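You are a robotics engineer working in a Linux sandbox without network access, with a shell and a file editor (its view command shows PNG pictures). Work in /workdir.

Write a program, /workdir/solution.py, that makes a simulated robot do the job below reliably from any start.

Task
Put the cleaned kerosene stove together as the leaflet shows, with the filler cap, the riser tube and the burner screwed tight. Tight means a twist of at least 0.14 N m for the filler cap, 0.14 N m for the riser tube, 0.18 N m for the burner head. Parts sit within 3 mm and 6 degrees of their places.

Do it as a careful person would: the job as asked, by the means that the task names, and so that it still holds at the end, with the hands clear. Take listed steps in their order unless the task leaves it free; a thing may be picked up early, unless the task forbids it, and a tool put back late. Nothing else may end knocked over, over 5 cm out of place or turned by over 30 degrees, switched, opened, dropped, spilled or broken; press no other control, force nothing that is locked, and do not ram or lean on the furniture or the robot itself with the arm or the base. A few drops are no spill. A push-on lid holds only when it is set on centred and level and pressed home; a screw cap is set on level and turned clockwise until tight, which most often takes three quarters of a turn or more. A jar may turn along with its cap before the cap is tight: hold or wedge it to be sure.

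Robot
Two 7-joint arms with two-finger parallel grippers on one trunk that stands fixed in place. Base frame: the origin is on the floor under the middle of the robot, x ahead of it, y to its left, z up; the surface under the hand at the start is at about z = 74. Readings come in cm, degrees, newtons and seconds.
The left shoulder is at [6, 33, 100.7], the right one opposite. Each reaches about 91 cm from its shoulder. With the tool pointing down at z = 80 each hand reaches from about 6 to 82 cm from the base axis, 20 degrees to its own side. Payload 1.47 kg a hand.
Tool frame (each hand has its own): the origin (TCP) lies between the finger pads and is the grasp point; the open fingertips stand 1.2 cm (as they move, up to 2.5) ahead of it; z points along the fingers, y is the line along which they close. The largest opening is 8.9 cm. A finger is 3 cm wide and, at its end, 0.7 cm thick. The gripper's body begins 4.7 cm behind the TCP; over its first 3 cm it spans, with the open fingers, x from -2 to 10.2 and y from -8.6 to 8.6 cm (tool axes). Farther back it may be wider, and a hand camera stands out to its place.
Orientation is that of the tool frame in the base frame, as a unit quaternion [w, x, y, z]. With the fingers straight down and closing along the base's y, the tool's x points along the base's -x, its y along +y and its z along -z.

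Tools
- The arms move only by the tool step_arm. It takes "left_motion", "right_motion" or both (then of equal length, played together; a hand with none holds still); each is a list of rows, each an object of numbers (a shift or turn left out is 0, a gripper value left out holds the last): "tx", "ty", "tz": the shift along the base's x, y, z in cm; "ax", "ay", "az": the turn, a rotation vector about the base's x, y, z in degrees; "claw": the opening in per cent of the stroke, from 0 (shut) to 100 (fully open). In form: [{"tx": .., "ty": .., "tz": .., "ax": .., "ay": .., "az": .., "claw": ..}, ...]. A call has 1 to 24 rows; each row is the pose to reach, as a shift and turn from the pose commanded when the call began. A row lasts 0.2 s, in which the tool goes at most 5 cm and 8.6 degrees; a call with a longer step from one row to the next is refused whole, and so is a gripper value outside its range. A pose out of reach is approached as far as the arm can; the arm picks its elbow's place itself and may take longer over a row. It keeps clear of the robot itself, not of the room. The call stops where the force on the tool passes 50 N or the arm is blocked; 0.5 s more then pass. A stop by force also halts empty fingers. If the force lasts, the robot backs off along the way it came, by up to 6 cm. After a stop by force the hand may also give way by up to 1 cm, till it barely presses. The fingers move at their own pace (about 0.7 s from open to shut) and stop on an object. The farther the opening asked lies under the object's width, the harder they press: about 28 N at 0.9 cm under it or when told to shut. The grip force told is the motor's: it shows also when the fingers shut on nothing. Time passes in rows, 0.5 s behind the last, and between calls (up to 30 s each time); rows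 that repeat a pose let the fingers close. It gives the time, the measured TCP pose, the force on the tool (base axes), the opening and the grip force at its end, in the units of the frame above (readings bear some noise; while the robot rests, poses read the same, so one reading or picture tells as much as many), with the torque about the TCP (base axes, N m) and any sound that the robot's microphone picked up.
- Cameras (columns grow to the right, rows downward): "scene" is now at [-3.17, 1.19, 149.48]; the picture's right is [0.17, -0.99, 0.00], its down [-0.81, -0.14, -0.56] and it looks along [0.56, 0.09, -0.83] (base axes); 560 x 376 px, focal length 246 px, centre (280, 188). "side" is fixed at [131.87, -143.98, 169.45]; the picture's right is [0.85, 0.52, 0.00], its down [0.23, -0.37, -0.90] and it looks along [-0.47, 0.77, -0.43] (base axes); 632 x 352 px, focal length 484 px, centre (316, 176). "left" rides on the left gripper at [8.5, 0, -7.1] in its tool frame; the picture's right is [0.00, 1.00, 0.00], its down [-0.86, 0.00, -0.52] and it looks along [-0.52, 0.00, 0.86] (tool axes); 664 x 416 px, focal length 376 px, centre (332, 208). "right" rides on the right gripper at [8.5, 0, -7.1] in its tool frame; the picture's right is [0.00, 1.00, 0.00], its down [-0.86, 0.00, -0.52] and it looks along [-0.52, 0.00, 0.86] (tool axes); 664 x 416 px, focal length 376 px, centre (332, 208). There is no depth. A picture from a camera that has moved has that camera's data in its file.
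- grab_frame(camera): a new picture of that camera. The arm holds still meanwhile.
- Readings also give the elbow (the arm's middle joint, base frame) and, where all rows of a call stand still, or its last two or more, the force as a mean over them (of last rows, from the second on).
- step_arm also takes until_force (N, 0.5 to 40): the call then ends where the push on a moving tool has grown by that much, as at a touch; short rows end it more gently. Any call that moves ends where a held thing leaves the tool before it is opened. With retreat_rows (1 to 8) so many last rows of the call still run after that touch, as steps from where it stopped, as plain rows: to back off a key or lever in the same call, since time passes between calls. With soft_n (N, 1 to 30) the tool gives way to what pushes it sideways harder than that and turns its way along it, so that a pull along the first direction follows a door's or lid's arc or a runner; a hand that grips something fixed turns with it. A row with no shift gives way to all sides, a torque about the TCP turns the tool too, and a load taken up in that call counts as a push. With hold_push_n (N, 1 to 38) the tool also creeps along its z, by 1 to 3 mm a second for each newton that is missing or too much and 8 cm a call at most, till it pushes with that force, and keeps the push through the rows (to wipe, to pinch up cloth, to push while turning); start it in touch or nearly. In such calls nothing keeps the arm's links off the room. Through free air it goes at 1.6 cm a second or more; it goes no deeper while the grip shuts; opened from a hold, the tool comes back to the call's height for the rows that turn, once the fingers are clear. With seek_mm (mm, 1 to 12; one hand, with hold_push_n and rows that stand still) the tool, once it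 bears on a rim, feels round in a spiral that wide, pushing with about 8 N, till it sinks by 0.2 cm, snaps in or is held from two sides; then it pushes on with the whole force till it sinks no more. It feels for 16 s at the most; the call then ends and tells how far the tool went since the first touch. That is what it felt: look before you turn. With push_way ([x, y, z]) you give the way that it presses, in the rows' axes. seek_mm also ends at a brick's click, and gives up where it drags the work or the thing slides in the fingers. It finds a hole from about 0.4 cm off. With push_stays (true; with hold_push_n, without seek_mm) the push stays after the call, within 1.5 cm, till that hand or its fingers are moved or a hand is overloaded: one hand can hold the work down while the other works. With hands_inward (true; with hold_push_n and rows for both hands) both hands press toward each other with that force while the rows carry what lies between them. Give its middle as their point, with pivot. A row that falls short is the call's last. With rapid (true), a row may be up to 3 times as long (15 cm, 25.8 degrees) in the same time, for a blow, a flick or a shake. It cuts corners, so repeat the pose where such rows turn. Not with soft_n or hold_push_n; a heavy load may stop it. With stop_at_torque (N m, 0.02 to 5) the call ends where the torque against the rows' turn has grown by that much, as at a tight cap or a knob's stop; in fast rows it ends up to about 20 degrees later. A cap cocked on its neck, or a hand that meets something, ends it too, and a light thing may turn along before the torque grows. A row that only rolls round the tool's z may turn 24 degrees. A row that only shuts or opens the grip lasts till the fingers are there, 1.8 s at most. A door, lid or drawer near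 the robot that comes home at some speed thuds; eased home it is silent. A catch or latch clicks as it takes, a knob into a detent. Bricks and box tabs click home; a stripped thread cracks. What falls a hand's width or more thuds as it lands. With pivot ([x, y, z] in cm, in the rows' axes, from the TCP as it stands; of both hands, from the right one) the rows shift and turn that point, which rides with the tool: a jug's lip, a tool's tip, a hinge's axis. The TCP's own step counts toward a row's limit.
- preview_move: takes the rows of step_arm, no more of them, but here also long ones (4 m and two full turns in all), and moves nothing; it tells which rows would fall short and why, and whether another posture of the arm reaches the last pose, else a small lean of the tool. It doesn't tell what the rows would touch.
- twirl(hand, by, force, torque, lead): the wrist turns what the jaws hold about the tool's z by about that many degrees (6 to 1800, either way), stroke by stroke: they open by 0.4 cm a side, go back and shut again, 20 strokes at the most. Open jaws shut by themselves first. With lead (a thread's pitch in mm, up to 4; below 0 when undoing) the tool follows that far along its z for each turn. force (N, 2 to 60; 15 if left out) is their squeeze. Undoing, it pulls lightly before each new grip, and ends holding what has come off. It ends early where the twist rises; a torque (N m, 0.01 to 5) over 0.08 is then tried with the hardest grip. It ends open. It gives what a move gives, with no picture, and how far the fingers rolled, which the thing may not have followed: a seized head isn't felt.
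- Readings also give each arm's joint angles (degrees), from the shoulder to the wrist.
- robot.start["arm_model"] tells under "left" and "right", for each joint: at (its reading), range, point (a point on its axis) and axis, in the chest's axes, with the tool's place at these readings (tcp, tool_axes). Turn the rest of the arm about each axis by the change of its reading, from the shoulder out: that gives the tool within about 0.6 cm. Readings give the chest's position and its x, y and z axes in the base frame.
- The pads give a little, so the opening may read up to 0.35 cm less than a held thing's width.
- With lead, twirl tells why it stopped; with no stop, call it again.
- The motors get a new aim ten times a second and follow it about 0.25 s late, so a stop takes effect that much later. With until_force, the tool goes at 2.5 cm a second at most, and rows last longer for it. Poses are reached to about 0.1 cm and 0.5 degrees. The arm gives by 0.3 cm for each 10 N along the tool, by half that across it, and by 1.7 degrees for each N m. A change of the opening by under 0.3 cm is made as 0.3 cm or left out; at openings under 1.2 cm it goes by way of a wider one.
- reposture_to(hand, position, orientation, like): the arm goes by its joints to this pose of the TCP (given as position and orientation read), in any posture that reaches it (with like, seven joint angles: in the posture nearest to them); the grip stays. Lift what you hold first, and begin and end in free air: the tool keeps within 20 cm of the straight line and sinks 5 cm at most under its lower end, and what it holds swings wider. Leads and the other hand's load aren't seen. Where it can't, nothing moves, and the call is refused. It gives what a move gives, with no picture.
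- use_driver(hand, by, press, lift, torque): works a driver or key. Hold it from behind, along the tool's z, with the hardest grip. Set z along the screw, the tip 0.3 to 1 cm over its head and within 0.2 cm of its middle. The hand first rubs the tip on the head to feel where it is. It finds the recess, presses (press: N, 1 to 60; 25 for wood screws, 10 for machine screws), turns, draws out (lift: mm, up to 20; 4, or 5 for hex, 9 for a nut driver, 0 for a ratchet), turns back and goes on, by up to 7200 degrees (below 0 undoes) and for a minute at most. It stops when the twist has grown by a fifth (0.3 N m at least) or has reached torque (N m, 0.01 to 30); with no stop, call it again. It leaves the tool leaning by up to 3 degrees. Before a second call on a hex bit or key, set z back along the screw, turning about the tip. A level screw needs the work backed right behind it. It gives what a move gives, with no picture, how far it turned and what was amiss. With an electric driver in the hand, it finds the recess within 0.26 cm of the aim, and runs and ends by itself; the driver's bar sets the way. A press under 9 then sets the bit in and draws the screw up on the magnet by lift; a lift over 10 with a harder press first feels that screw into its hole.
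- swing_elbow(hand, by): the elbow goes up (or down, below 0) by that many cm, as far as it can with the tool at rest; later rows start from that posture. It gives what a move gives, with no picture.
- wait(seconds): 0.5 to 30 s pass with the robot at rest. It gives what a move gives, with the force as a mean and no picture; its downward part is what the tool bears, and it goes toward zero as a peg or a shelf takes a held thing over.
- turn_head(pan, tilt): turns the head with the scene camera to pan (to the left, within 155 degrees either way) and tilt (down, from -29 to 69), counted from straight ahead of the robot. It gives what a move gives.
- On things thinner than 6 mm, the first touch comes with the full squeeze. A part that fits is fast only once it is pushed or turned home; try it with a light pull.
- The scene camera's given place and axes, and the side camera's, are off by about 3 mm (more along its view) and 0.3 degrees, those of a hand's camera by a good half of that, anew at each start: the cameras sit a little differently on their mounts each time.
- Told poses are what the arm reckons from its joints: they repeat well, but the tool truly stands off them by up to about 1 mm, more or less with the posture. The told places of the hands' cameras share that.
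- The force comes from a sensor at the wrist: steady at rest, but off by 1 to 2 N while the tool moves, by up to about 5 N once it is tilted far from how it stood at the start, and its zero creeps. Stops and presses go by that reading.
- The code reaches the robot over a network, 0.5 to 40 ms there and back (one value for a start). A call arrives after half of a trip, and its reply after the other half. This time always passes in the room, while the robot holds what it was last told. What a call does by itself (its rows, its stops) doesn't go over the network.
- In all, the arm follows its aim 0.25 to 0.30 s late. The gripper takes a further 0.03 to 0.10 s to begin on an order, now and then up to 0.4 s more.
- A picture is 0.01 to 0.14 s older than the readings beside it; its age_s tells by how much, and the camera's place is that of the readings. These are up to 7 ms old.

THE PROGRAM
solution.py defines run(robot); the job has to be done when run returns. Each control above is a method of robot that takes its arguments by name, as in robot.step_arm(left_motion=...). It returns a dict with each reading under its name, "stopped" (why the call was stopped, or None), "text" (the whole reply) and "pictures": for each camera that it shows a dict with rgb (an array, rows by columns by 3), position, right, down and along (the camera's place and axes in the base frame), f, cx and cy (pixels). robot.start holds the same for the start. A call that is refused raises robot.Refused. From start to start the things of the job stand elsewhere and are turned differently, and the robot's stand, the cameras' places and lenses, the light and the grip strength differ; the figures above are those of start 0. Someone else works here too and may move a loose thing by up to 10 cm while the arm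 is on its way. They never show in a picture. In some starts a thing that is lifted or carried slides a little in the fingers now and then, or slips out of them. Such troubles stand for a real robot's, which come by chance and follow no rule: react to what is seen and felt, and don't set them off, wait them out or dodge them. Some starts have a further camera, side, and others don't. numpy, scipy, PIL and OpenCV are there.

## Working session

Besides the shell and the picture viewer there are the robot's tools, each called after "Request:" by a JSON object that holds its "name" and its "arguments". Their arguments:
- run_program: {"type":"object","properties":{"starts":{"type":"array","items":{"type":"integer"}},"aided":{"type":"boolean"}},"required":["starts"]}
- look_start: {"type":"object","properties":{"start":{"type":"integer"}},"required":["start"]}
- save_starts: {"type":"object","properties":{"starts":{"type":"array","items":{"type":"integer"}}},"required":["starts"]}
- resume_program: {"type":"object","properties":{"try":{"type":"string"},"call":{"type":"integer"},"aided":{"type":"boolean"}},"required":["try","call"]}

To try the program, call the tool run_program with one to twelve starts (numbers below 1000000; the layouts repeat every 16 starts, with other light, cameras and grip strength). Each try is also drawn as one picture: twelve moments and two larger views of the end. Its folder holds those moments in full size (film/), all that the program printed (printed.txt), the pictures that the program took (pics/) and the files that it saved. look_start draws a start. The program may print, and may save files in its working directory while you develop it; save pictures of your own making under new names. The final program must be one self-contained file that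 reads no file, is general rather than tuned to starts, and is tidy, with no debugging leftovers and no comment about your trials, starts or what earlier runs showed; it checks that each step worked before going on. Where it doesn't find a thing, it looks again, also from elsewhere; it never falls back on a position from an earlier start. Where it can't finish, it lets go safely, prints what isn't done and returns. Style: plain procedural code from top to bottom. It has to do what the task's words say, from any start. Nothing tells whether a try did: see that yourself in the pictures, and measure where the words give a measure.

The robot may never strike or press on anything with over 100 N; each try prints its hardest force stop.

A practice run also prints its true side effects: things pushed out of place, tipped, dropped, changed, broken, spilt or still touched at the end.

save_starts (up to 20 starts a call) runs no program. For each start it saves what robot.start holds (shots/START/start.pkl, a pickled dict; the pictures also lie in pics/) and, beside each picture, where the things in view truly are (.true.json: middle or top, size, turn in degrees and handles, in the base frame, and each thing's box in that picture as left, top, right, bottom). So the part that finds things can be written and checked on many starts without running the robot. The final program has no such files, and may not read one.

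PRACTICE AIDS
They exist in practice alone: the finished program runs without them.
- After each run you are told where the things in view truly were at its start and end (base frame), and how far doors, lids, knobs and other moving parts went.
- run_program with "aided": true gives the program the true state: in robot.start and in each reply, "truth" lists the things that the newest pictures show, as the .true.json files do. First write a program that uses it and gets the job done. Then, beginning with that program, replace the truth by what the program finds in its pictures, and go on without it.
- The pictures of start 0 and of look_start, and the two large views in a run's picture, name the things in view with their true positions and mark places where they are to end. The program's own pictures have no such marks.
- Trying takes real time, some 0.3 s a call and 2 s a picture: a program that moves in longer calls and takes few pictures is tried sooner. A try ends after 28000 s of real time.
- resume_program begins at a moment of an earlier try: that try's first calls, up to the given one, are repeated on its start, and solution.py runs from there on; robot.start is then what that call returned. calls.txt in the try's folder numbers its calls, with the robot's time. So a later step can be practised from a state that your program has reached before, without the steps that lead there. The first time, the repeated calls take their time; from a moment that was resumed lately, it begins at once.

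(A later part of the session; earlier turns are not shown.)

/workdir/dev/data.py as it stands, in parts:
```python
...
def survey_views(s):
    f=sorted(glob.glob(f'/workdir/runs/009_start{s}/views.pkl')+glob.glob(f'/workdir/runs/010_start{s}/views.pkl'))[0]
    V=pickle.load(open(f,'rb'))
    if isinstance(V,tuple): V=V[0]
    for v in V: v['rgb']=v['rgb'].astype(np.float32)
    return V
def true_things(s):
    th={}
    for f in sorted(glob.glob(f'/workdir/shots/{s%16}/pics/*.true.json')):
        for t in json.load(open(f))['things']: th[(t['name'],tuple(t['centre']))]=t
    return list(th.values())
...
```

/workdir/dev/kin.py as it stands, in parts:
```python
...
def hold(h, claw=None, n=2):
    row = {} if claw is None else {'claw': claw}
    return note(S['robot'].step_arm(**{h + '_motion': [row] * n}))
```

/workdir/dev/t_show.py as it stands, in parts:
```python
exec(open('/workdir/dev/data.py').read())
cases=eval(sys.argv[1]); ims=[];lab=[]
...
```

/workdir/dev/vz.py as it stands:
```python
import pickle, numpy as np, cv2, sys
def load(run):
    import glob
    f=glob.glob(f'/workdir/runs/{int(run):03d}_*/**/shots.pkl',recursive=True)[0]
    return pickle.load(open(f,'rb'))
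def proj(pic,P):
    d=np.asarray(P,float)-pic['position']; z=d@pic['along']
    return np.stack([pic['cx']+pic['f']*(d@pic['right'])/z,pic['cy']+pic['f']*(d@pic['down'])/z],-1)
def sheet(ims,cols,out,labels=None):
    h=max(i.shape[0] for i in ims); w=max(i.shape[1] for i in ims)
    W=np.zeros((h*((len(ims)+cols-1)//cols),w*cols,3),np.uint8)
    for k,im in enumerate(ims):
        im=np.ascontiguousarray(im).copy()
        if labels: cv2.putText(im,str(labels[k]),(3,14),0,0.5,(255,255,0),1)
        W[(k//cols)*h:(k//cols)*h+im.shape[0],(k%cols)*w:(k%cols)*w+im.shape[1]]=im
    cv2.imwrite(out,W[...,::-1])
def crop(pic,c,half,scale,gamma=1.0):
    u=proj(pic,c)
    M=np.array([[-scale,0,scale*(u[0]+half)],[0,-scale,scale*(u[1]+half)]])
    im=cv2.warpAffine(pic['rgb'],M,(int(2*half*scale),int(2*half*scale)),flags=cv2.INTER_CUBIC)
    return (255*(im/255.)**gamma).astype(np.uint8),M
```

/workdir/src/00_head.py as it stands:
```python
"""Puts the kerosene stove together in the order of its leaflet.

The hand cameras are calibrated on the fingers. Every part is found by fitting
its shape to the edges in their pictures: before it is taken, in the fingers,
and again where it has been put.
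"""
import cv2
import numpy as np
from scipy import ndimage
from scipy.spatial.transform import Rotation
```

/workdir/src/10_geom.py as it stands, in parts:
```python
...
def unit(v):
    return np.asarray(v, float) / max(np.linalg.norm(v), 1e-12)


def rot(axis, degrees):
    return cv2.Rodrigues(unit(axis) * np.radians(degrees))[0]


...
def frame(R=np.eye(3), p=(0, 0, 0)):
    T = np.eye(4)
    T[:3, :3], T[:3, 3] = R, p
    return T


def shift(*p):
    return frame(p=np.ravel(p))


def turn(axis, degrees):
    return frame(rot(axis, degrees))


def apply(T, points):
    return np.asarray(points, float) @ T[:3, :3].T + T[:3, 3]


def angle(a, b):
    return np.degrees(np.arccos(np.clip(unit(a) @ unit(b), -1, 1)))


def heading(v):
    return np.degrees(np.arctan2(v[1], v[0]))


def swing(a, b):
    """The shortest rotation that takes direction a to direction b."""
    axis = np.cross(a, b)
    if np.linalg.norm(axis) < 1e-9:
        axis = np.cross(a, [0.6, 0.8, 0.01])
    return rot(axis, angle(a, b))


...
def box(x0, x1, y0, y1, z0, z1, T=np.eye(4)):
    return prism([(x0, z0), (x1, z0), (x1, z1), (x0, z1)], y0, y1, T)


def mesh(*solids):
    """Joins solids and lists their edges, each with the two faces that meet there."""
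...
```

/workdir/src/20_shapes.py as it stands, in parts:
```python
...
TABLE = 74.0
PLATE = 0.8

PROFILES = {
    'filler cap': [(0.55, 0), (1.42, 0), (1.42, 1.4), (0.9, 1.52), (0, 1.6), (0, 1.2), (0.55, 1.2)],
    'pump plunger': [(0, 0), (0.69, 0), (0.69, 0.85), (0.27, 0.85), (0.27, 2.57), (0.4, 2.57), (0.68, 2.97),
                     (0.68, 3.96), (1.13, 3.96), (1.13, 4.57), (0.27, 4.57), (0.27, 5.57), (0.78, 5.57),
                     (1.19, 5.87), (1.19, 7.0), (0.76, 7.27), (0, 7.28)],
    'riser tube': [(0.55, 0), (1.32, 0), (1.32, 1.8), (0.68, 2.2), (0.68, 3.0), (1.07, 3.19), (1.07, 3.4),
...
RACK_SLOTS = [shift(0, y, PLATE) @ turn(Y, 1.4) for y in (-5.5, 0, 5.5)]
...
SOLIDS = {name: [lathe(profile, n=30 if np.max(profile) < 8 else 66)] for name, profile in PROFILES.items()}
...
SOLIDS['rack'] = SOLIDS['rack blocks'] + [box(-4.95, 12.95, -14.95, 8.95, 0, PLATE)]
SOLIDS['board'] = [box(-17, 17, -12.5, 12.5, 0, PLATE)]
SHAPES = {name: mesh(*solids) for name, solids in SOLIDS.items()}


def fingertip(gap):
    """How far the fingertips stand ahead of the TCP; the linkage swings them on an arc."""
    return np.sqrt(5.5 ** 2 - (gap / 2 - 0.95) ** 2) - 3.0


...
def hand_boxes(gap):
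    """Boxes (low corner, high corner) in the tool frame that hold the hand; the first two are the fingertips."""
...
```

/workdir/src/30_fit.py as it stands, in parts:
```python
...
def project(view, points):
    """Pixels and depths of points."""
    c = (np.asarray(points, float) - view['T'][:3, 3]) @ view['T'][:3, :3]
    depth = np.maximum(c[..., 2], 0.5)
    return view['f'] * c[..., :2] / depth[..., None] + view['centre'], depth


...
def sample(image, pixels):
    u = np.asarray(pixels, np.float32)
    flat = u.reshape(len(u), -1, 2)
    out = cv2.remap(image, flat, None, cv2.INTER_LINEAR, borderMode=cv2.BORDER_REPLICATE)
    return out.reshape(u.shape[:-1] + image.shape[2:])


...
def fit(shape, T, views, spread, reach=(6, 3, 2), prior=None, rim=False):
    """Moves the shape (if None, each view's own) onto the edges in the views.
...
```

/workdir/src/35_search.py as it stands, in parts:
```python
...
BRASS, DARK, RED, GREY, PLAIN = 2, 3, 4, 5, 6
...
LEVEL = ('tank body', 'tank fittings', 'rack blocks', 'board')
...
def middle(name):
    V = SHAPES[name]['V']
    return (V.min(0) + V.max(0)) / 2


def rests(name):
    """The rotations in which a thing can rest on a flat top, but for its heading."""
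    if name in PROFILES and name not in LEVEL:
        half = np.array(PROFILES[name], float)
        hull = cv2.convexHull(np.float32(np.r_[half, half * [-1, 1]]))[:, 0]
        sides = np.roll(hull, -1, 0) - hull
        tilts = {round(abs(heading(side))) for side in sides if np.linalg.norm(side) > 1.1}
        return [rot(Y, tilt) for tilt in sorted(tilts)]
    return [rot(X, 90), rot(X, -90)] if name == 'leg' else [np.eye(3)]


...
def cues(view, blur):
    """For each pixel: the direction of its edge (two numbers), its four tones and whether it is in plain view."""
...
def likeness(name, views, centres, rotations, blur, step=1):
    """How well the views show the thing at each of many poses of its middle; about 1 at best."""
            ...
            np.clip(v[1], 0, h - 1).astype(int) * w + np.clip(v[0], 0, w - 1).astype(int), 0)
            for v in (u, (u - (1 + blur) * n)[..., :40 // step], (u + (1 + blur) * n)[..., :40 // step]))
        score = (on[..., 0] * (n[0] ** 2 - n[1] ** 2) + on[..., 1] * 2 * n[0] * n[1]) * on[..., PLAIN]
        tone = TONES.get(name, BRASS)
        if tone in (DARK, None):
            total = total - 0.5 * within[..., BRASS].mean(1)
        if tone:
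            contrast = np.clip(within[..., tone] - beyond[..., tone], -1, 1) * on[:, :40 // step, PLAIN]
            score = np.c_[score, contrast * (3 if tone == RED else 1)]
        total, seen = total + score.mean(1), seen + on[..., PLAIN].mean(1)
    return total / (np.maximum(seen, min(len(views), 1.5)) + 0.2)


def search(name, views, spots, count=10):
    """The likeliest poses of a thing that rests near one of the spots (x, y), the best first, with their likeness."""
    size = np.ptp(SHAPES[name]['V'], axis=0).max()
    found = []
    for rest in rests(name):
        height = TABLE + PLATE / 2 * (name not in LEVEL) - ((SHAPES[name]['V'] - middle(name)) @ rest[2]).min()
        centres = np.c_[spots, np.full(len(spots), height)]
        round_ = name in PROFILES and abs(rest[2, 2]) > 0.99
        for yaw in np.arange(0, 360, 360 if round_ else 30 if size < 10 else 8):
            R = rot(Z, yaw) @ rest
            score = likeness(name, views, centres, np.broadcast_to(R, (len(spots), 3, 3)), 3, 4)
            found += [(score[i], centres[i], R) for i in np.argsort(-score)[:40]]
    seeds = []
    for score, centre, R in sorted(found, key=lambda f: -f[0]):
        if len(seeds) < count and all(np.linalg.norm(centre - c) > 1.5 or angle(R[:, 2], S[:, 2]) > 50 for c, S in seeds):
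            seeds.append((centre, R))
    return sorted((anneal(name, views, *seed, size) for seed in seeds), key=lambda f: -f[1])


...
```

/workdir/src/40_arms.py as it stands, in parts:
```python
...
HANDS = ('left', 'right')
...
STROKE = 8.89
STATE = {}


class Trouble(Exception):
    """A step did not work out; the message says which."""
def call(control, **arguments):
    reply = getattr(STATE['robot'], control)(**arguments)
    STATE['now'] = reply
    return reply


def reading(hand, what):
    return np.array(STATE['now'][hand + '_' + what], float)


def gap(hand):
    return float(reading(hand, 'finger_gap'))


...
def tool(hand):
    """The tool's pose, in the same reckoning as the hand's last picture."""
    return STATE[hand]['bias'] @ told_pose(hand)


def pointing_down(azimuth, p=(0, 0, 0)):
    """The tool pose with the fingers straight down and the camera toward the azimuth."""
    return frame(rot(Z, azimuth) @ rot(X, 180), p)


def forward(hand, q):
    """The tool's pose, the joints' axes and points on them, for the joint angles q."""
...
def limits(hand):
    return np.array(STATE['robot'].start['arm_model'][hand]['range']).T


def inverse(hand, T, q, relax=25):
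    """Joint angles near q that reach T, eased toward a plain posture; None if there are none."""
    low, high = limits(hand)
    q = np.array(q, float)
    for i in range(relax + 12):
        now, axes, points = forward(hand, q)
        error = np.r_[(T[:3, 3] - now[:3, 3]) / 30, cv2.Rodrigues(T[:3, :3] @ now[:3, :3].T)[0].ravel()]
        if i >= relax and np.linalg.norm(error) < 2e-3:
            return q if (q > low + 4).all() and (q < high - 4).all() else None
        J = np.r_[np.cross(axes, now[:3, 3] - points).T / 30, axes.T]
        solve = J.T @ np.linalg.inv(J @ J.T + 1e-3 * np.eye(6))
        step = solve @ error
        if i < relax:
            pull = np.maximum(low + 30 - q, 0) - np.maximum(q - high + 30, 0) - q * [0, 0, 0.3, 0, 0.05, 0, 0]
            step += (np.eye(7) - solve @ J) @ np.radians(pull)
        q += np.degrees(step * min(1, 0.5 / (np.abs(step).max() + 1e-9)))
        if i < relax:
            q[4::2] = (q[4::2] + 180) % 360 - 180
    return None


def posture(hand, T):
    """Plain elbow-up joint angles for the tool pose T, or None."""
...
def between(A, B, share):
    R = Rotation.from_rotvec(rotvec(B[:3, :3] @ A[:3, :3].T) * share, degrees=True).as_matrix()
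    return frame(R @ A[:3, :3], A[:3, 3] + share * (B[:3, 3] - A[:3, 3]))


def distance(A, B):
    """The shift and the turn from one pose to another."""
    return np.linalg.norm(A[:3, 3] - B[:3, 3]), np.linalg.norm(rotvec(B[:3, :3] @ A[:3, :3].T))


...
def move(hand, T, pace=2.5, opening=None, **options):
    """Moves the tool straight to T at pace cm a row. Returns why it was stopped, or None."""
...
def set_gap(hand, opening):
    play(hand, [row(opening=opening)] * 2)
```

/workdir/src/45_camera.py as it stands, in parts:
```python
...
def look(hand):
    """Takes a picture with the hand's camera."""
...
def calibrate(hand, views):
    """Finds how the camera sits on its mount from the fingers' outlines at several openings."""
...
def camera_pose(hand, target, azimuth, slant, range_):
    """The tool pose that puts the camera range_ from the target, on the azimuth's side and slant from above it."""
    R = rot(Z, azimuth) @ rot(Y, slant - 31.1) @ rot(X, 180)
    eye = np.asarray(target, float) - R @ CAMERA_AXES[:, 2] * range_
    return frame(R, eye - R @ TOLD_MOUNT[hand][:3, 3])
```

View /workdir/tmp/a.png

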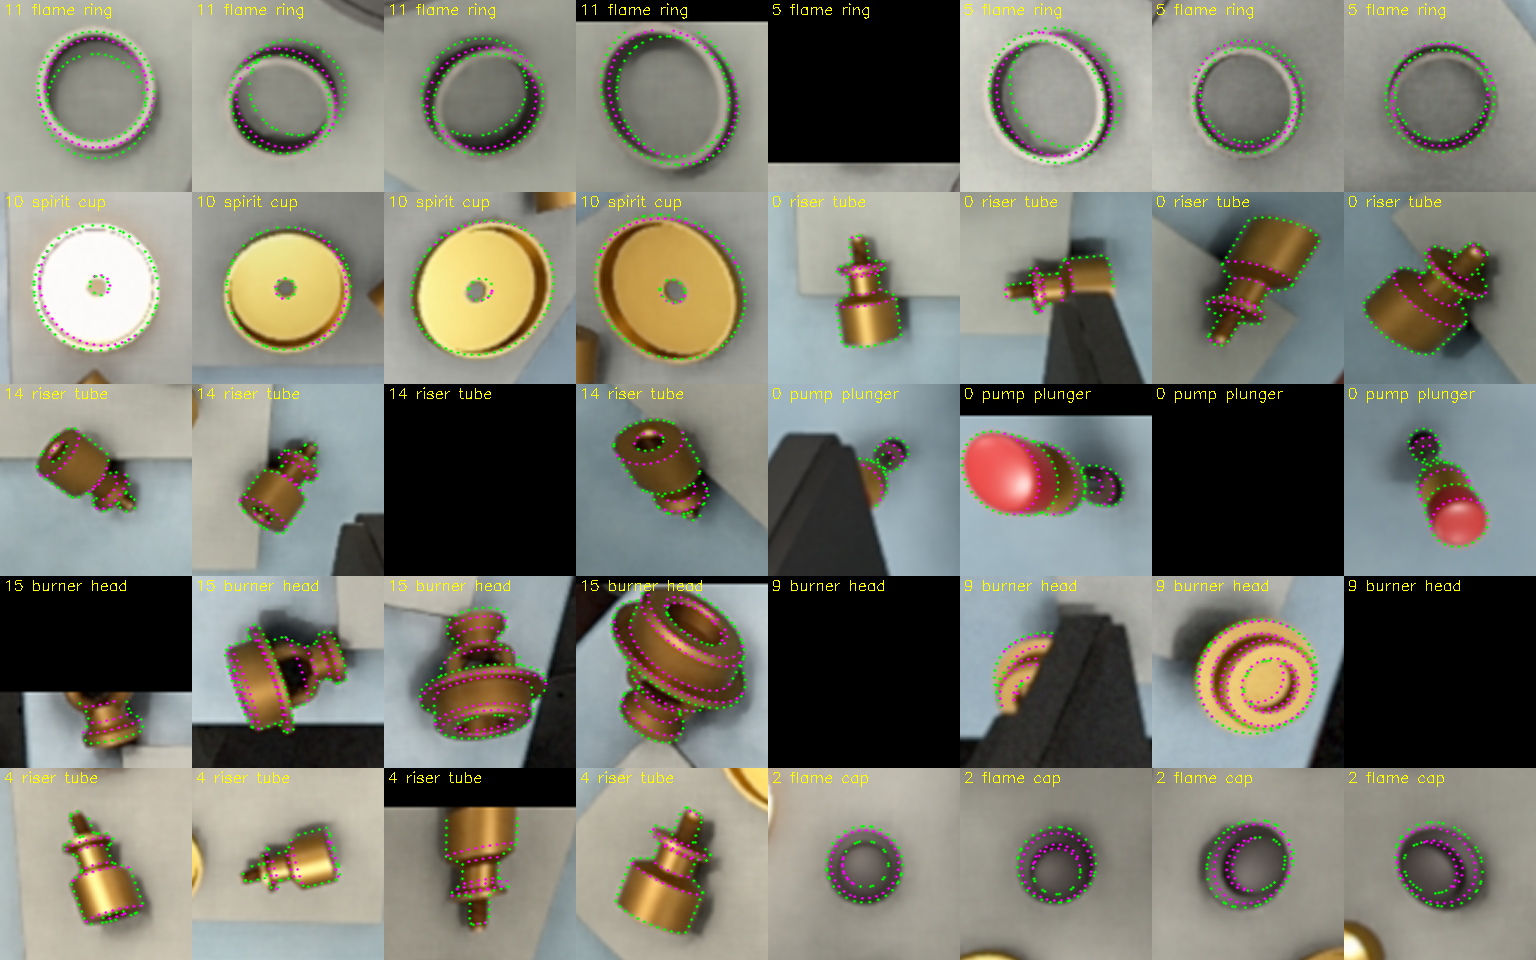

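```bash
cd /workdir && cat >> src/10_geom.py <<'E'


def surface(shape, spacing):
    """Points all over a mesh, about spacing apart."""
    corners = shape['V'][shape['F']]
    area = np.linalg.norm(np.cross(corners[:, 1] - corners[:, 0], corners[:, 2] - corners[:, 0]), axis=1)
    chance = np.random.default_rng(0)
    faces = chance.choice(len(area), int(4 * area.sum() / spacing ** 2), p=area / area.sum())
    points = np.r_[shape['V'], (chance.dirichlet([1, 1, 1], len(faces))[:, None] @ corners[faces])[:, 0]]
    return points[np.unique(np.round(points / spacing), axis=0, return_index=True)[1]]
E
python3 - <<'E'
s=open('/workdir/src/20_shapes.py').read()
s=s.replace("SOLIDS['board'] = [box(-17, 17, -12.5, 12.5, 0, PLATE)]\n","SOLIDS['board'] = [box(-17, 17, -12.5, 12.5, 0, PLATE)]\n")
s=s.replace("SHAPES = {name: mesh(*solids) for name, solids in SOLIDS.items()}\n","""SHAPES = {name: mesh(*solids) for name, solids in SOLIDS.items()}
POINTS = {name: surface(shape, 0.35 if np.ptp(shape['V']) < 10 or name == 'leg' else 0.6) for name, shape in SHAPES.items()}
PLATES = {'board': ((-17, -12.5), (17, 12.5)), 'rack': ((-4.95, -14.95), (12.95, 8.95))}
""")
open('/workdir/src/20_shapes.py','w').write(s)
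s=open('/workdir/src/40_arms.py').read()
s=s.replace("STATE = {}\n","")
open('/workdir/src/40_arms.py','w').write(s)
s=open('/workdir/src/00_head.py').read()
s+='''
STATE = {}   # the robot, its last reply, and what is known about each hand
POSES = {}   # where each thing was last seen
'''
open('/workdir/src/00_head.py','w').write(s)
s=open('/workdir/src/35_search.py').read()
s=s.replace("        return [rot(Y, tilt) for tilt in sorted(tilts)]","        return [rot(Y, tilt) for tilt in sorted(tilts) if tilt < 170 or 'ring' not in name]")
s=s.replace("""            score = np.c_[score, contrast * (3 if tone == RED else 1)]
""","""            score = np.c_[score, contrast] if tone != RED else 0.7 * score + np.minimum(contrast.mean(1), 0.2)[:, None]
""")
a=s.index("def search(")
s=s[:a]+'''def ground(points):
    """The height of the table, or of the plate on it, under each point."""
    height = np.full(points.shape[:-1], TABLE)
    for name, (low, high) in PLATES.items():
        if name in POSES:
            own = apply(np.linalg.inv(POSES[name]), points)
            height[(own[..., 0] > low[0]) & (own[..., 0] < high[0]) & (own[..., 1] > low[1]) & (own[..., 1] < high[1])] += PLATE
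    return height


def resting(name, centres, rotations):
    """The heights at which the middle of a thing so placed and turned touches the ground."""
    if name in LEVEL:
        return np.full(len(centres), TABLE + middle(name)[2])
    points = (POINTS[name][::1 + len(POINTS[name]) // 500] - middle(name)) @ rotations.transpose(0, 2, 1)
    return (ground(points + centres[:, None]) - points[..., 2]).max(1) + PLATE * (name == 'pan ring')


def search(name, views, spots, count=8):
    """The likeliest poses of a thing that rests near one of the spots (x, y), the best first, with their likeness."""
    size = np.ptp(SHAPES[name]['V'], axis=0).max()
    centres = np.c_[spots, np.zeros(len(spots))]
    floor = TABLE if name in LEVEL else ground(centres)
    found = []
    for rest in rests(name):
        centres[:, 2] = floor + resting(name, np.zeros((1, 3)), rest[None]) - TABLE
        round_ = name in PROFILES and abs(rest[2, 2]) > 0.99
        for yaw in np.arange(0, 360, 360 if round_ else 30 if size < 10 else 8):
            R = rot(Z, yaw) @ rest
            score = likeness(name, views, centres, np.broadcast_to(R, (len(spots), 3, 3)), 3, 2 if round_ else 4)
            found += [(score[i], centres[i].copy(), R) for i in np.argsort(-score)[:40]]
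    seeds = []
    for score, centre, R in sorted(found, key=lambda f: -f[0]):
        if len(seeds) < count and all(np.linalg.norm(centre - c) > 1.5 or angle(R[:, 2], S[:, 2]) > 50 for c, S in seeds):
            seeds.append((centre, R))
    return sorted((anneal(name, views, *seed, size) for seed in seeds), key=lambda f: -f[1])


def anneal(name, views, centre, R, size):
    """Climbs to the likeliest low resting pose near the given one by trying ever smaller changes."""
    chance = np.random.default_rng(0)
    lean = 0 if name in LEVEL else 0.8 / size
    for width, blur in ((1, 3), (0.7, 2), (0.5, 2), (0.5, 1), (0.35, 1), (0.25, 1), (0.15, 1)):
        change = chance.normal(0, width, (200, 6)) * [0.5, 0.5, 0, lean, lean, 1.2 / size]
        change[:80, 3:5], change[0] = 0, 0
        centres, rotations = centre + change[:, :3], Rotation.from_rotvec(change[:, 3:]).as_matrix() @ R
        centres[:, 2] = resting(name, centres, rotations)
        score = likeness(name, views, centres, rotations, blur)
        best = np.argmax(score - 0.4 * centres[:, 2])
        centre, R = centres[best], rotations[best]
    return frame(R, centre - R @ middle(name)), score[best]


def refine(name, T, views, reach=(4, 2.5, 2)):
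    """Fits the pose of a resting thing from a close guess; where the ground is even, it lies flat on it."""
    spread = np.array([0.5, 0.5, 0.5, 5, 5, 5.0])
    floor = ground(apply(T, POINTS[name]))
    if name in ('tank', *PLATES):
        T, spread = frame(rot(Z, heading(T[:3, 0])), [*T[:2, 3], TABLE]), [0.5, 0.5, 0.08, 0.15, 0.15, 4]
    elif abs(T[2, 2]) > 0.98 and np.ptp(floor[apply(T, POINTS[name])[:, 2] < T[2, 3] + 9]) == 0 or abs(T[2, 2]) > 0.995:
        R, centre = swing(T[:3, 2], Z * T[2, 2]) @ T[:3, :3], apply(T, middle(name))
        centre[2] = resting(name, centre[None], R[None])[0]
        T, spread = frame(R, centre - R @ middle(name)), [0.5, 0.5, 0.08, 0.7, 0.7, 5]
    return fit(SHAPES[name], T, views, spread, reach)


def candidates(name, views, spots):
    """Fitted poses of a thing that rests near one of the spots, the best first, each with its merit."""
    guesses = search({'tank': 'tank body', 'rack': 'rack blocks'}.get(name, name), views, spots)
    if name == 'tank':
        rotations = np.array([rot(Z, yaw) for yaw in range(0, 360, 2)])
        centres = guesses[0][0][:3, 3] + rotations @ middle('tank fittings')
        score = likeness('tank fittings', views, centres, rotations, 2)
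        peaks = np.nonzero(score == ndimage.maximum_filter1d(score, 15, mode='wrap'))[0]
        guesses = [anneal('tank fittings', views, centres[i], rotations[i], 18) for i in sorted(peaks, key=lambda i: -score[i])[:3]]
    found = []
    for T, score in guesses[:4]:
        if score > 0.75 * guesses[0][1]:
            T, support = refine(name, T, views)
            found.append((T, (score + support) / 2 - 0.03 * (T[2, 2] < -0.9)))
    return sorted(found, key=lambda f: -f[1])
'''
open('/workdir/src/35_search.py','w').write(s)
E
cat > dev/t_search.py <<'E'
exec(open('/workdir/dev/data.py').read())
starts=eval(sys.argv[1])
spots=np.mgrid[20:76:0.8,-52:56:0.8].reshape(2,-1).T
out={}
for s in starts:
    V=survey_views(s); tr=true_things(s); POSES.clear()
    for n in 'board,rack,tank,pan ring,filler cap,spirit cup,burner head,riser tube,flame cap,flame ring,pump plunger'.split(','):
        t=[t for t in tr if n in t['name']][0]
        left=n in('pump plunger','rack')
        sp=spots if n=='tank' else spots[spots[:,1]>15] if left else spots[spots[:,1]<12]
        for o,T in POSES.items():
            if o not in PLATES and n!='tank':
                from scipy.spatial import cKDTree
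                sp=sp[cKDTree(apply(T,POINTS[o])[:,:2]).query(sp,distance_upper_bound=1)[0]>0.7]
        res=candidates(n,V if n=='tank' else V[4:] if left else V[:4],sp)
        POSES[n]=res[0][0]
        if n=='tank':
            err=[np.linalg.norm(apply(T,middle(n))[:2]-t['centre'][:2])+abs((heading(T[:3,0])-t['yaw']+90+180)%360-180)/5 for T,_ in res]
        else: err=[np.linalg.norm((apply(T,middle(n))-t['centre'])[:2 if n in('rack','board') else 3]) for T,_ in res]
        good=[(sc,e,angle(T[:3,2],Z)) for (T,sc),e in zip(res,err) if e<1.5][:1] or [(0,9,0)]
        wrong=[(sc,apply(T,middle(n))) for (T,sc),e in zip(res,err) if e>=1.5][:1] or [(0,np.zeros(3))]
        what=min(tr,key=lambda t:np.linalg.norm(np.array(t['centre'][:2])-wrong[0][1][:2]))['name'].replace(' ','')[:7]
        g=good[0]
        out.setdefault(n,[]).append('%.2f'%g[0]+(' e%.2f'%g[1] if g[1]>0.25 else '')+(' t%.0f/%.0f'%(g[2],t['tilt']) if abs(g[2]-t['tilt'])>4 else '')+(' [%.2f %s]'%(wrong[0][0],what) if wrong[0][0]>good[0][0]-0.1 else '')+(' BAD%d'%s if wrong[0][0]>good[0][0] else ''))
for n in out: print(n,'|'.join(out[n]))
E
export OMP_NUM_THREADS=1; time (python3 dev/t_search.py "range(8)" > tmp/o1 & python3 dev/t_search.py "range(8,16)" > tmp/o2; wait); cat tmp/o1 tmp/o2
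```

```text
board 0.53 [0.43 flameca]|0.61|0.41 [0.35 flameca]|0.46|0.43 [0.37 burnerp]|0.47 [0.42 flameca]|0.46 [0.37 flameca]|0.55
rack 0.53|0.44|0.44|0.54|0.52|0.47|0.46|0.43
tank 0.55|0.45|0.45|0.47|0.39|0.39|0.41|0.43 e0.26
pan ring 0.72|0.72|0.53|0.59|0.57|0.60|0.64|0.63
filler cap 0.88|0.87|0.61|0.77|0.71|0.72|0.81|0.75
spirit cup 0.68|0.67|0.57|0.60|0.59 [0.50 burnerh]|0.53|0.62|0.57
burner head 0.77|0.77|0.62|0.72|0.71|0.64|0.74|0.69
riser tube 0.65|0.71|0.53|0.57 t95/90|0.52|0.59|0.68|0.61
flame cap 0.76|0.75|0.60|0.69|0.61|0.59|0.73|0.66
flame ring 0.76|0.70|0.64|0.65 t8/14|0.59|0.62|0.67 t10/15|0.64
pump plunger 0.69|0.58|0.57|0.77|0.60|0.63|0.52|0.56
board 0.45 [0.45 flameca]|0.46|0.49|0.48|0.52 [0.47 flameca]|0.54|0.48 [0.40 stovele]|0.51 [0.44 flameca]
rack 0.53|0.58|0.50|0.59|0.47|0.57|0.55|0.49
tank 0.49|0.51|0.40 e0.37 [0.36 stoveta]|0.53|0.44|0.44|0.49 e0.27|0.45
pan ring 0.59|0.57|0.61|0.62|0.61|0.63|0.71|0.64
filler cap 0.75|0.71|0.80|0.79|0.74|0.79|0.90|0.80
spirit cup 0.60 [0.51 burnerh]|0.58|0.65|0.62|0.57|0.66|0.69|0.64
burner head 0.65|0.62|0.70|0.35 e0.28 t111/64 [0.38 panring] BAD11|0.70 e0.26|0.66|0.80|0.58 e0.31
riser tube 0.67|0.51 t94/90 [0.43 stovele]|0.64|0.56|0.67|0.77|0.71|0.66
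flame cap 0.66|0.64|0.70|0.72|0.64|0.70|0.78|0.70
flame ring 0.63|0.63|0.71 e0.29|0.67|0.64 e0.35|0.65|0.79|0.65
pump plunger 0.70|0.64|0.71 e0.32|0.67|0.65|0.71|0.62|0.67
real	1m54.205s
user	3m44.547s
sys	0m1.158s
```

```bash
cd /workdir && cat > tmp/t.py <<'E'
exec(open('/workdir/dev/data.py').read())
spots=np.mgrid[20:76:0.8,-52:12:0.8].reshape(2,-1).T
ims=[]
for s in (8,11):
    V=survey_views(s)[:4]; POSES.clear()
    T,m=candidates('board',V,spots)[0]; POSES['board']=T
    if T[0,0]<0: T=T@turn(Z,180)
    g=np.mgrid[-14:14:0.05,-19:19:0.05]
    P=apply(T,np.dstack([g[1],-g[0],np.full(g[0].shape,1.6)]))
    im=np.clip(sample(V[1 if s==8 else 0]['rgb'],project(V[1 if s==8 else 0],P)[0]),0,255).astype(np.uint8)
    for x in range(-18,19,2): cv2.putText(im,str(x),(int((x+19)*20)-5,15),0,.35,(255,255,0)); cv2.line(im,(int((x+19)*20),20),(int((x+19)*20),560),(0,255,0),1)
    for y in range(-12,13,2): cv2.putText(im,str(y),(0,int((14-y)*20)+3),0,.35,(255,255,0)); cv2.line(im,(20,int((14-y)*20)),(760,int((14-y)*20)),(0,255,0),1)
    ims.append(im)
sheet(ims,2,'tmp/a.png')
sp=spots[np.linalg.norm(spots-[45,-4.3],axis=1)<2]
for T,sc in search('burner head',V,sp): print(round(sc,2),apply(T,middle('burner head')),round(angle(T[:3,2],Z)),round(heading(T[:3,2])),round(refine('burner head',T,V)[1],2))
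E
python3 tmp/t.py
```

```text
0.45 [45.08 -4.49 76.86] 116 95 0.26
0.38 [44.99 -4.03 76.49] 179 147 0.23
0.38 [45.25 -4.35 76.67] 169 128 0.18
0.34 [45.07 -4.18 76.48] 2 100 0.2
0.33 [44.94 -4.   76.09] 65 -49 0.23
0.32 [44.69 -4.08 76.47] 79 -30 0.22
0.28 [45.02 -4.18 76.09] 66 -144 0.19
0.26 [45.5  -2.76 76.15] 67 -103 0.22
```

View /workdir/tmp/a.png

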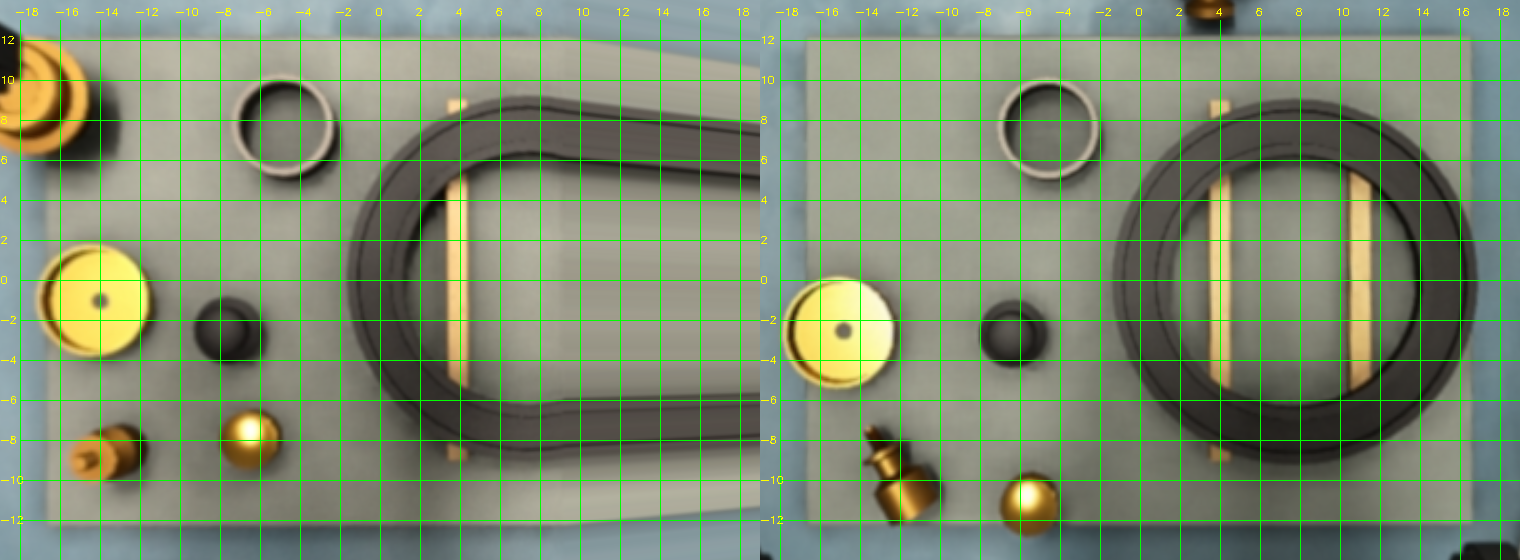

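```bash
cd /workdir && python3 - <<'E'
s=open('src/20_shapes.py').read()
s=s.replace("SOLIDS['board'] = [box(-17, 17, -12.5, 12.5, 0, PLATE)]","SOLIDS['board'] = [box(-17, 17, -12.5, 12.5, 0, PLATE), box(3.5, 4.5, -9, 9, PLATE, 1.6), box(10.5, 11.5, -7, 7, PLATE, 1.6)]")
s=s.replace("def fingertip(gap):",'''def kind(name):
    return 'leg' if name in LEGS else name


def fingertip(gap):''')
s=s.replace("PLATE = 0.8\n","PLATE = 0.8\nLEGS = ('first leg', 'second leg', 'third leg')\n")
open('src/20_shapes.py','w').write(s)
s=open('src/35_search.py').read()
s=s.replace("angle(R[:, 2], S[:, 2]) > 50","angle(R[:, 2], S[:, 2]) > 35").replace("count=8","count=12")
open('src/35_search.py','w').write(s)
s=open('src/00_head.py').read()
s=s.replace("from scipy.spatial.transform","from scipy.spatial import cKDTree\nfrom scipy.spatial.transform")
open('src/00_head.py','w').write(s)
E
cat > tmp/t.py <<'E'
exec(open('/workdir/dev/data.py').read())
class Rb: start=pickle.load(open('/workdir/shots/0/start.pkl','rb'))
STATE['robot']=Rb
for h in HANDS:
    print(h,limits(h).tolist())
    T,ax,pt=forward(h,np.array([0,0,0,0,0,0,0.])); print(pt.round(1).tolist(),T[:3,3])
q=posture('left',pointing_down(0,(50,20,90))); T,ax,pt=forward('left',q); print(q,pt.round(1).tolist())
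for z in (80,90,100,106,112,118):
    out=[]
    for az in (0,90,-90,150):
        r=[d for d in range(10,90) if posture('left',pointing_down(az,(6+d*.94,33-d*.34,z))) is not None]
        out.append((r[0],r[-1],len(r)-(r[-1]-r[0]+1)) if r else None)
    print(z,out)
t=time.time(); [posture('left',pointing_down(0,(50,20,90))) for _ in range(20)]; print((time.time()-t)/20)
print({k:len(v) for k,v in POINTS.items()})
E
python3 tmp/t.py
```

```text
left [[-175.0, -116.0, -175.0, -3.0, -175.0, -95.0, -175.0], [175.0, 118.0, 175.0, 181.0, 175.0, 178.0, 175.0]]
[[6.0, 33.0, 100.7], [6.0, 33.0, 100.7], [6.0, 33.0, 130.0], [11.2, 33.0, 130.0], [3.5, 33.0, 164.2], [3.5, 33.0, 164.2], [-4.1, 33.0, 173.9]] [ -4.13  33.   188.93]
right [[-175.0, -116.0, -175.0, -3.0, -175.0, -95.0, -175.0], [175.0, 118.0, 175.0, 181.0, 175.0, 178.0, 175.0]]
[[6.0, -33.0, 100.7], [6.0, -33.0, 100.7], [6.0, -33.0, 130.0], [11.2, -33.0, 130.0], [3.5, -33.0, 164.2], [3.5, -33.0, 164.2], [-4.1, -33.0, 173.9]] [ -4.1  -33.   188.92]
[ 16.46   2.58   0.   125.56   0.    51.86  16.47] [[6.0, 33.0, 100.7], [6.0, 33.0, 100.7], [7.3, 32.6, 130.0], [12.3, 31.1, 129.7], [42.7, 22.2, 114.7], [42.7, 22.2, 114.7], [50.0, 20.0, 105.0]]
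80 [(23, 72, 0), (23, 72, 0), (23, 72, 0), (23, 72, 0)]
90 [(15, 71, 0), (15, 71, 0), (15, 71, 0), (14, 71, 0)]
100 [(10, 67, 0), (10, 67, 0), (10, 67, 0), (10, 67, 0)]
106 [(10, 65, 0), (10, 65, 0), (10, 65, 0), (10, 65, 0)]
112 [(10, 61, 0), (10, 61, 0), (10, 61, 0), (10, 61, 0)]
118 [(10, 57, 0), (10, 57, 0), (10, 57, 0), (10, 57, 0)]
0.004771506786346436
{'filler cap': 271, 'pump plunger': 424, 'riser tube': 429, 'spirit cup': 454, 'burner head': 1017, 'flame ring': 511, 'flame cap': 284, 'pan ring': 1223, 'tank body': 2214, 'tank fittings': 612, 'tank': 2711, 'leg': 512, 'rack blocks': 775, 'rack': 3101, 'board': 5198}
```

```bash
cd /workdir && cat > src/50_travel.py <<'E'
# -------------------------------------------------------------------- travel

MARGINS = np.array([0.1, 0.1, 0.15, 0.15, 0.4, 0.4, 0.8, 0.8, 0.8, 1.2])


def obstacles(*but):
    """Points on all that stands on the table, but for the named things and what the hands hold."""
    but = [*but, *(STATE[hand]['load'] for hand in HANDS)]
    return np.vstack([STATE['clutter']] + [apply(T, POINTS[kind(name)]) for name, T in POSES.items() if name not in but])


def clearance(T, opening, points):
    """How far the hand at T is from the points and the table, beyond a margin for each of its parts."""
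    boxes = hand_boxes(opening)
    own = apply(np.linalg.inv(T), points)
    own = own[(np.abs(own - [0, 0, -12]) < [14, 13, 19]).all(1), None]
    apart = np.maximum(boxes[:, 0] - own, own - boxes[:, 1]).max(2).min(0, initial=4)
    above = T[2, 3] + np.minimum(boxes[:, 0] * T[2, :3], boxes[:, 1] * T[2, :3]).sum(1) - TABLE
    return (np.minimum(apart, above) - MARGINS).min()


def arm_clearance(hand, q, tree):
    joints = forward(hand, q)[2]
    forearm = np.r_[np.linspace(joints[3], joints[4], 8), np.linspace(joints[4], joints[6], 3)]
    return min(tree.query(forearm, distance_upper_bound=20)[0].min(), forearm[:, 2].min() - TABLE) - 7


def way_is_clear(hand, postures, tree, margin):
    """Whether the arm, the hand and its load keep the margin on the way through these postures."""
    load = STATE[hand]['load']
    for a, b in zip(postures, postures[1:]):
        for q in np.linspace(a, b, int(np.abs(b - a) @ [0.5, 0.5, 0.4, 0.4, 0.2, 0.2, 0.1]) + 2):
            T = forward(hand, q)[0]
            room = min(clearance(T, gap(hand), tree.data), arm_clearance(hand, q, tree))
            if load:
                points = apply(T @ STATE[hand]['grip'], POINTS[kind(load)][::4])
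                room = min(room, tree.query(points, distance_upper_bound=4)[0].min(), points[:, 2].min() - TABLE)
            if room < margin:
                return False
    return True


def jump(hand, T, q):
    """Takes the arm by its joints to T. Returns whether it got there."""
    told = np.linalg.inv(STATE[hand]['bias']) @ T
    try:
        call('reposture_to', hand=hand, position=told[:3, 3].tolist(), like=q.tolist(),
             orientation=np.roll(Rotation.from_matrix(told[:3, :3]).as_quat(), 1).tolist())
    except STATE['robot'].Refused:
        return False
    return distance(tool(hand), T)[0] < 1


def raised(T, z):
    return shift(0, 0, max(0, z - T[2, 3])) @ T


def go(hand, T, opening=None):
    """Takes the tool to T over or round what is in the way; both ends are free from above."""
    tree = cKDTree(obstacles())
    start, now = tool(hand), reading(hand, 'joint angles')
    low, high = sorted((start[2, 3], T[2, 3]))
    across = unit(np.cross(T[:3, 3] - start[:3, 3], Z))
    levels = [low, (low + high) / 2] * int(high - low > 4) + list(high + np.array([0, 3, 6, 10, 15, 20, 26]))
    for margin, aside, level in [(m, a, z) for m in (2.0, 0.8) for a in (0, 8, -8, 16, -16) for z in levels]:
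        A, B = raised(start, level), raised(T, level)
        poses = [shift(across * aside) @ between(A, B, 0.5)] * (aside != 0) + [B]
        postures = [inverse(hand, A, now, 0, 0)] + [posture(hand, P) for P in poses]
        if any(q is None for q in postures) or not way_is_clear(hand, postures, tree, margin):
            continue
        if distance(tool(hand), A)[0] > 0.3:
            move(hand, A)
        if all(jump(hand, P, q) for P, q in zip(poses, postures[1:])):
            if opening is not None and abs(opening - gap(hand)) > 0.15:
                set_gap(hand, opening)
            if distance(tool(hand), T)[0] > 0.3 and move(hand, T):
                raise Trouble('the %s hand met something on its way' % hand)
            return
        start, now = tool(hand), reading(hand, 'joint angles')
    raise Trouble('the %s hand has no clear way' % hand)


def park(hand):
    side = 1 if hand == 'left' else -1
    T = pointing_down(-90 * side, (24, 52 * side, 112))
    if distance(tool(hand), T)[0] > 3:
        go(hand, T)


def engage(hand):
    """Makes room for the hand by putting the other one aside."""
    park(HANDS[1 - HANDS.index(hand)])
E
python3 - <<'E'
s=open('/workdir/src/40_arms.py').read()
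s=s.replace("def inverse(hand, T, q, relax=25):","def inverse(hand, T, q, relax=25, spare=4):").replace("(q > low + 4).all() and (q < high - 4).all()","(q > low + spare).all() and (q < high - spare).all()")
open('/workdir/src/40_arms.py','w').write(s)
E
cat > src/55_survey.py <<'E'
# -------------------------------------------------------------------- survey

STATIONS = {'right': [(44, -33, 90, 12), (34, -18, 0, 22), (44, 0, -80, 15), (55, -14, 140, 22)],
            'left': [(48, 42, -90, 12), (36, 26, 0, 22), (46, 8, 80, 15), (57, 30, -140, 22)]}
SMALL = ('filler cap', 'spirit cup', 'burner head', 'riser tube', 'flame cap', 'flame ring', 'pump plunger')
TOP = np.mgrid[16:84:0.8, -56:62:0.8].reshape(2, -1).T


def overview(hand, aside=(0, 0)):
    """Pictures of the hand's half of the table from high above it."""
    engage(hand)
    views = []
    for (x, y, azimuth, slant), opening in zip(STATIONS[hand], (STROKE, 6.5, 4.0, STROKE)):
        go(hand, camera_pose(hand, (x + aside[0], y + aside[1], TABLE), azimuth, slant, 45), opening)
        views.append(look(hand))
    return views


def vacant(name, spots):
    """The spots that no other thing is known to take up."""
    others = [apply(T, POINTS[kind(other)]) for other, T in POSES.items() if other != name]
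    points = np.vstack([np.zeros((1, 3))] + [p[p[:, 2] > TABLE + PLATE + 0.3] for p in others])
    return spots[cKDTree(points[:, :2]).query(spots, distance_upper_bound=1)[0] > 0.7]


def shows_table(views, points):
    """How many of the views see the points, and how many of these see the bare table there."""
    seen, bare = np.zeros((2, len(points)))
    for view in views:
        u = project(view, points)[0]
        h, w = view['rgb'].shape[:2]
        there = cues(view, 1)[np.clip(u[:, 1], 0, h - 1).astype(int) * w + np.clip(u[:, 0], 0, w - 1).astype(int)]
        seen += there[:, PLAIN]
        bare += there[:, PLAIN] * (there[:, GREY] < 0.3)
    return seen, bare


def map_table(views):
    """Notes where the table is bare, and fills the space over all else that is large, such as the leaflet."""
    cells = np.mgrid[10:105, -70:70].transpose(1, 2, 0)
    flat = np.c_[cells.reshape(-1, 2), np.full(cells[..., 0].size, TABLE)]
    seen, bare = (count.reshape(cells.shape[:2]) for count in shows_table(views, flat))
    known = (ground(flat) > TABLE) | (np.linalg.norm(flat - POSES['tank'][:3, 3], axis=1) < 11)
    known = known.reshape(bare.shape)
    STATE['bare'] = cells[(bare > 0) | known]
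    x, y = cells[bare > 0].T
    on_top = (cells[..., 0] > np.percentile(x, 1) + 10) & (cells[..., 1] > y.min()) & (cells[..., 1] < y.max())
    taken = ndimage.binary_opening((seen > 0) & (bare == 0) & on_top & ~known, np.ones((4, 4)))
    columns = np.array([(*cell, z) for cell in cells[taken] for z in TABLE + np.arange(1, 29, 2)]).reshape(-1, 3)
    columns = columns[(columns[:, :2] % 2 == 0).all(1)]
    STATE['clutter'] = columns[shows_table(views, columns)[1] == 0]


def survey():
    """Calibrates the cameras and finds all things."""
    views = {}
    for hand in HANDS:
        views[hand] = overview(hand)
        calibrate(hand, views[hand])
    every = views['left'] + views['right']
    for name in ('board', 'rack', 'tank', 'pan ring', *SMALL):
        POSES[name], merit = candidates(name, every, vacant(name, TOP) if name in SMALL else TOP)[0]
        print(name, round(merit, 2), apply(POSES[name], middle(name)).round(2), round(angle(POSES[name][:3, 2], Z)))
        if name == 'rack':
            POSES.update({leg: POSES[name] @ slot for leg, slot in zip(LEGS, RACK_SLOTS)})
    map_table(every)
E
cat > tmp/t.py <<'E'
exec(open('/workdir/dev/data.py').read())
ims=[]
for s in (4,1,7,13):
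    every=survey_views(s); POSES.clear(); t0=time.time()
    for name in ('board', 'rack', 'tank', 'pan ring', *SMALL):
        POSES[name], merit = candidates(name, every, vacant(name, TOP) if name in SMALL else TOP)[0]
        t=[t for t in true_things(s) if name in t['name']][0]
        print(name[:6],round(merit,2),np.linalg.norm((apply(POSES[name], middle(name))-t['centre'])[:2]).round(1),end=' | ')
        if name == 'rack': POSES.update({leg: POSES[name] @ slot for leg, slot in zip(LEGS, RACK_SLOTS)})
    map_table(every); print(time.time()-t0,len(STATE['clutter']))
    for h in HANDS: STATE[h]={'load':None}
    im=np.zeros((100*4,140*4,3),np.uint8); px=lambda p:(int((70-p[1])*4),int((108-p[0])*4))
    for p in STATE['bare']: cv2.circle(im,px(p),2,(0,0,110),-1)
    P=obstacles()
    for p in P[np.argsort(P[:,2])]: cv2.circle(im,px(p),1 if p[0]%2 else 3,tuple(int(c) for c in cv2.applyColorMap(np.uint8([[min(255,(p[2]-74)*9)]]),cv2.COLORMAP_JET)[0,0,::-1]//2+100),-1)
    ims.append(im)
sheet(ims,2,'tmp/a.png')
E
python3 tmp/t.py
```

```text
board 0.38 0.1 | rack 0.52 0.2 | tank 0.39 0.2 | pan ri 0.52 0.1 | filler 0.71 0.2 | spirit 0.55 0.1 | burner 0.59 0.1 | riser  0.52 0.1 | flame  0.58 0.1 | flame  0.57 0.1 | pump p 0.6 0.2 | 53.90539813041687 9484
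board 0.56 0.1 | rack 0.45 0.1 | tank 0.45 0.1 | pan ri 0.69 0.0 | filler 0.87 0.0 | spirit 0.67 0.1 | burner 0.75 0.0 | riser  0.71 0.1 | flame  0.68 0.1 | flame  0.63 0.0 | pump p 0.58 0.2 | 52.35140776634216 4261
board 0.52 0.2 | rack 0.44 0.1 | tank 0.43 0.2 | pan ri 0.6 0.1 | filler 0.75 0.1 | spirit 0.58 0.1 | burner 0.69 0.1 | riser  0.61 0.2 | flame  0.65 0.2 | flame  0.62 0.1 | pump p 0.56 0.1 | 51.74054574966431 2017
board 0.47 0.0 | rack 0.56 0.0 | tank 0.44 0.1 | pan ri 0.59 0.1 | filler 0.79 0.0 | spirit 0.66 0.0 | burner 0.58 0.1 | riser  0.77 0.1 | flame  0.66 0.1 | flame  0.65 0.0 | pump p 0.71 0.0 | 49.970235109329224 5981
```

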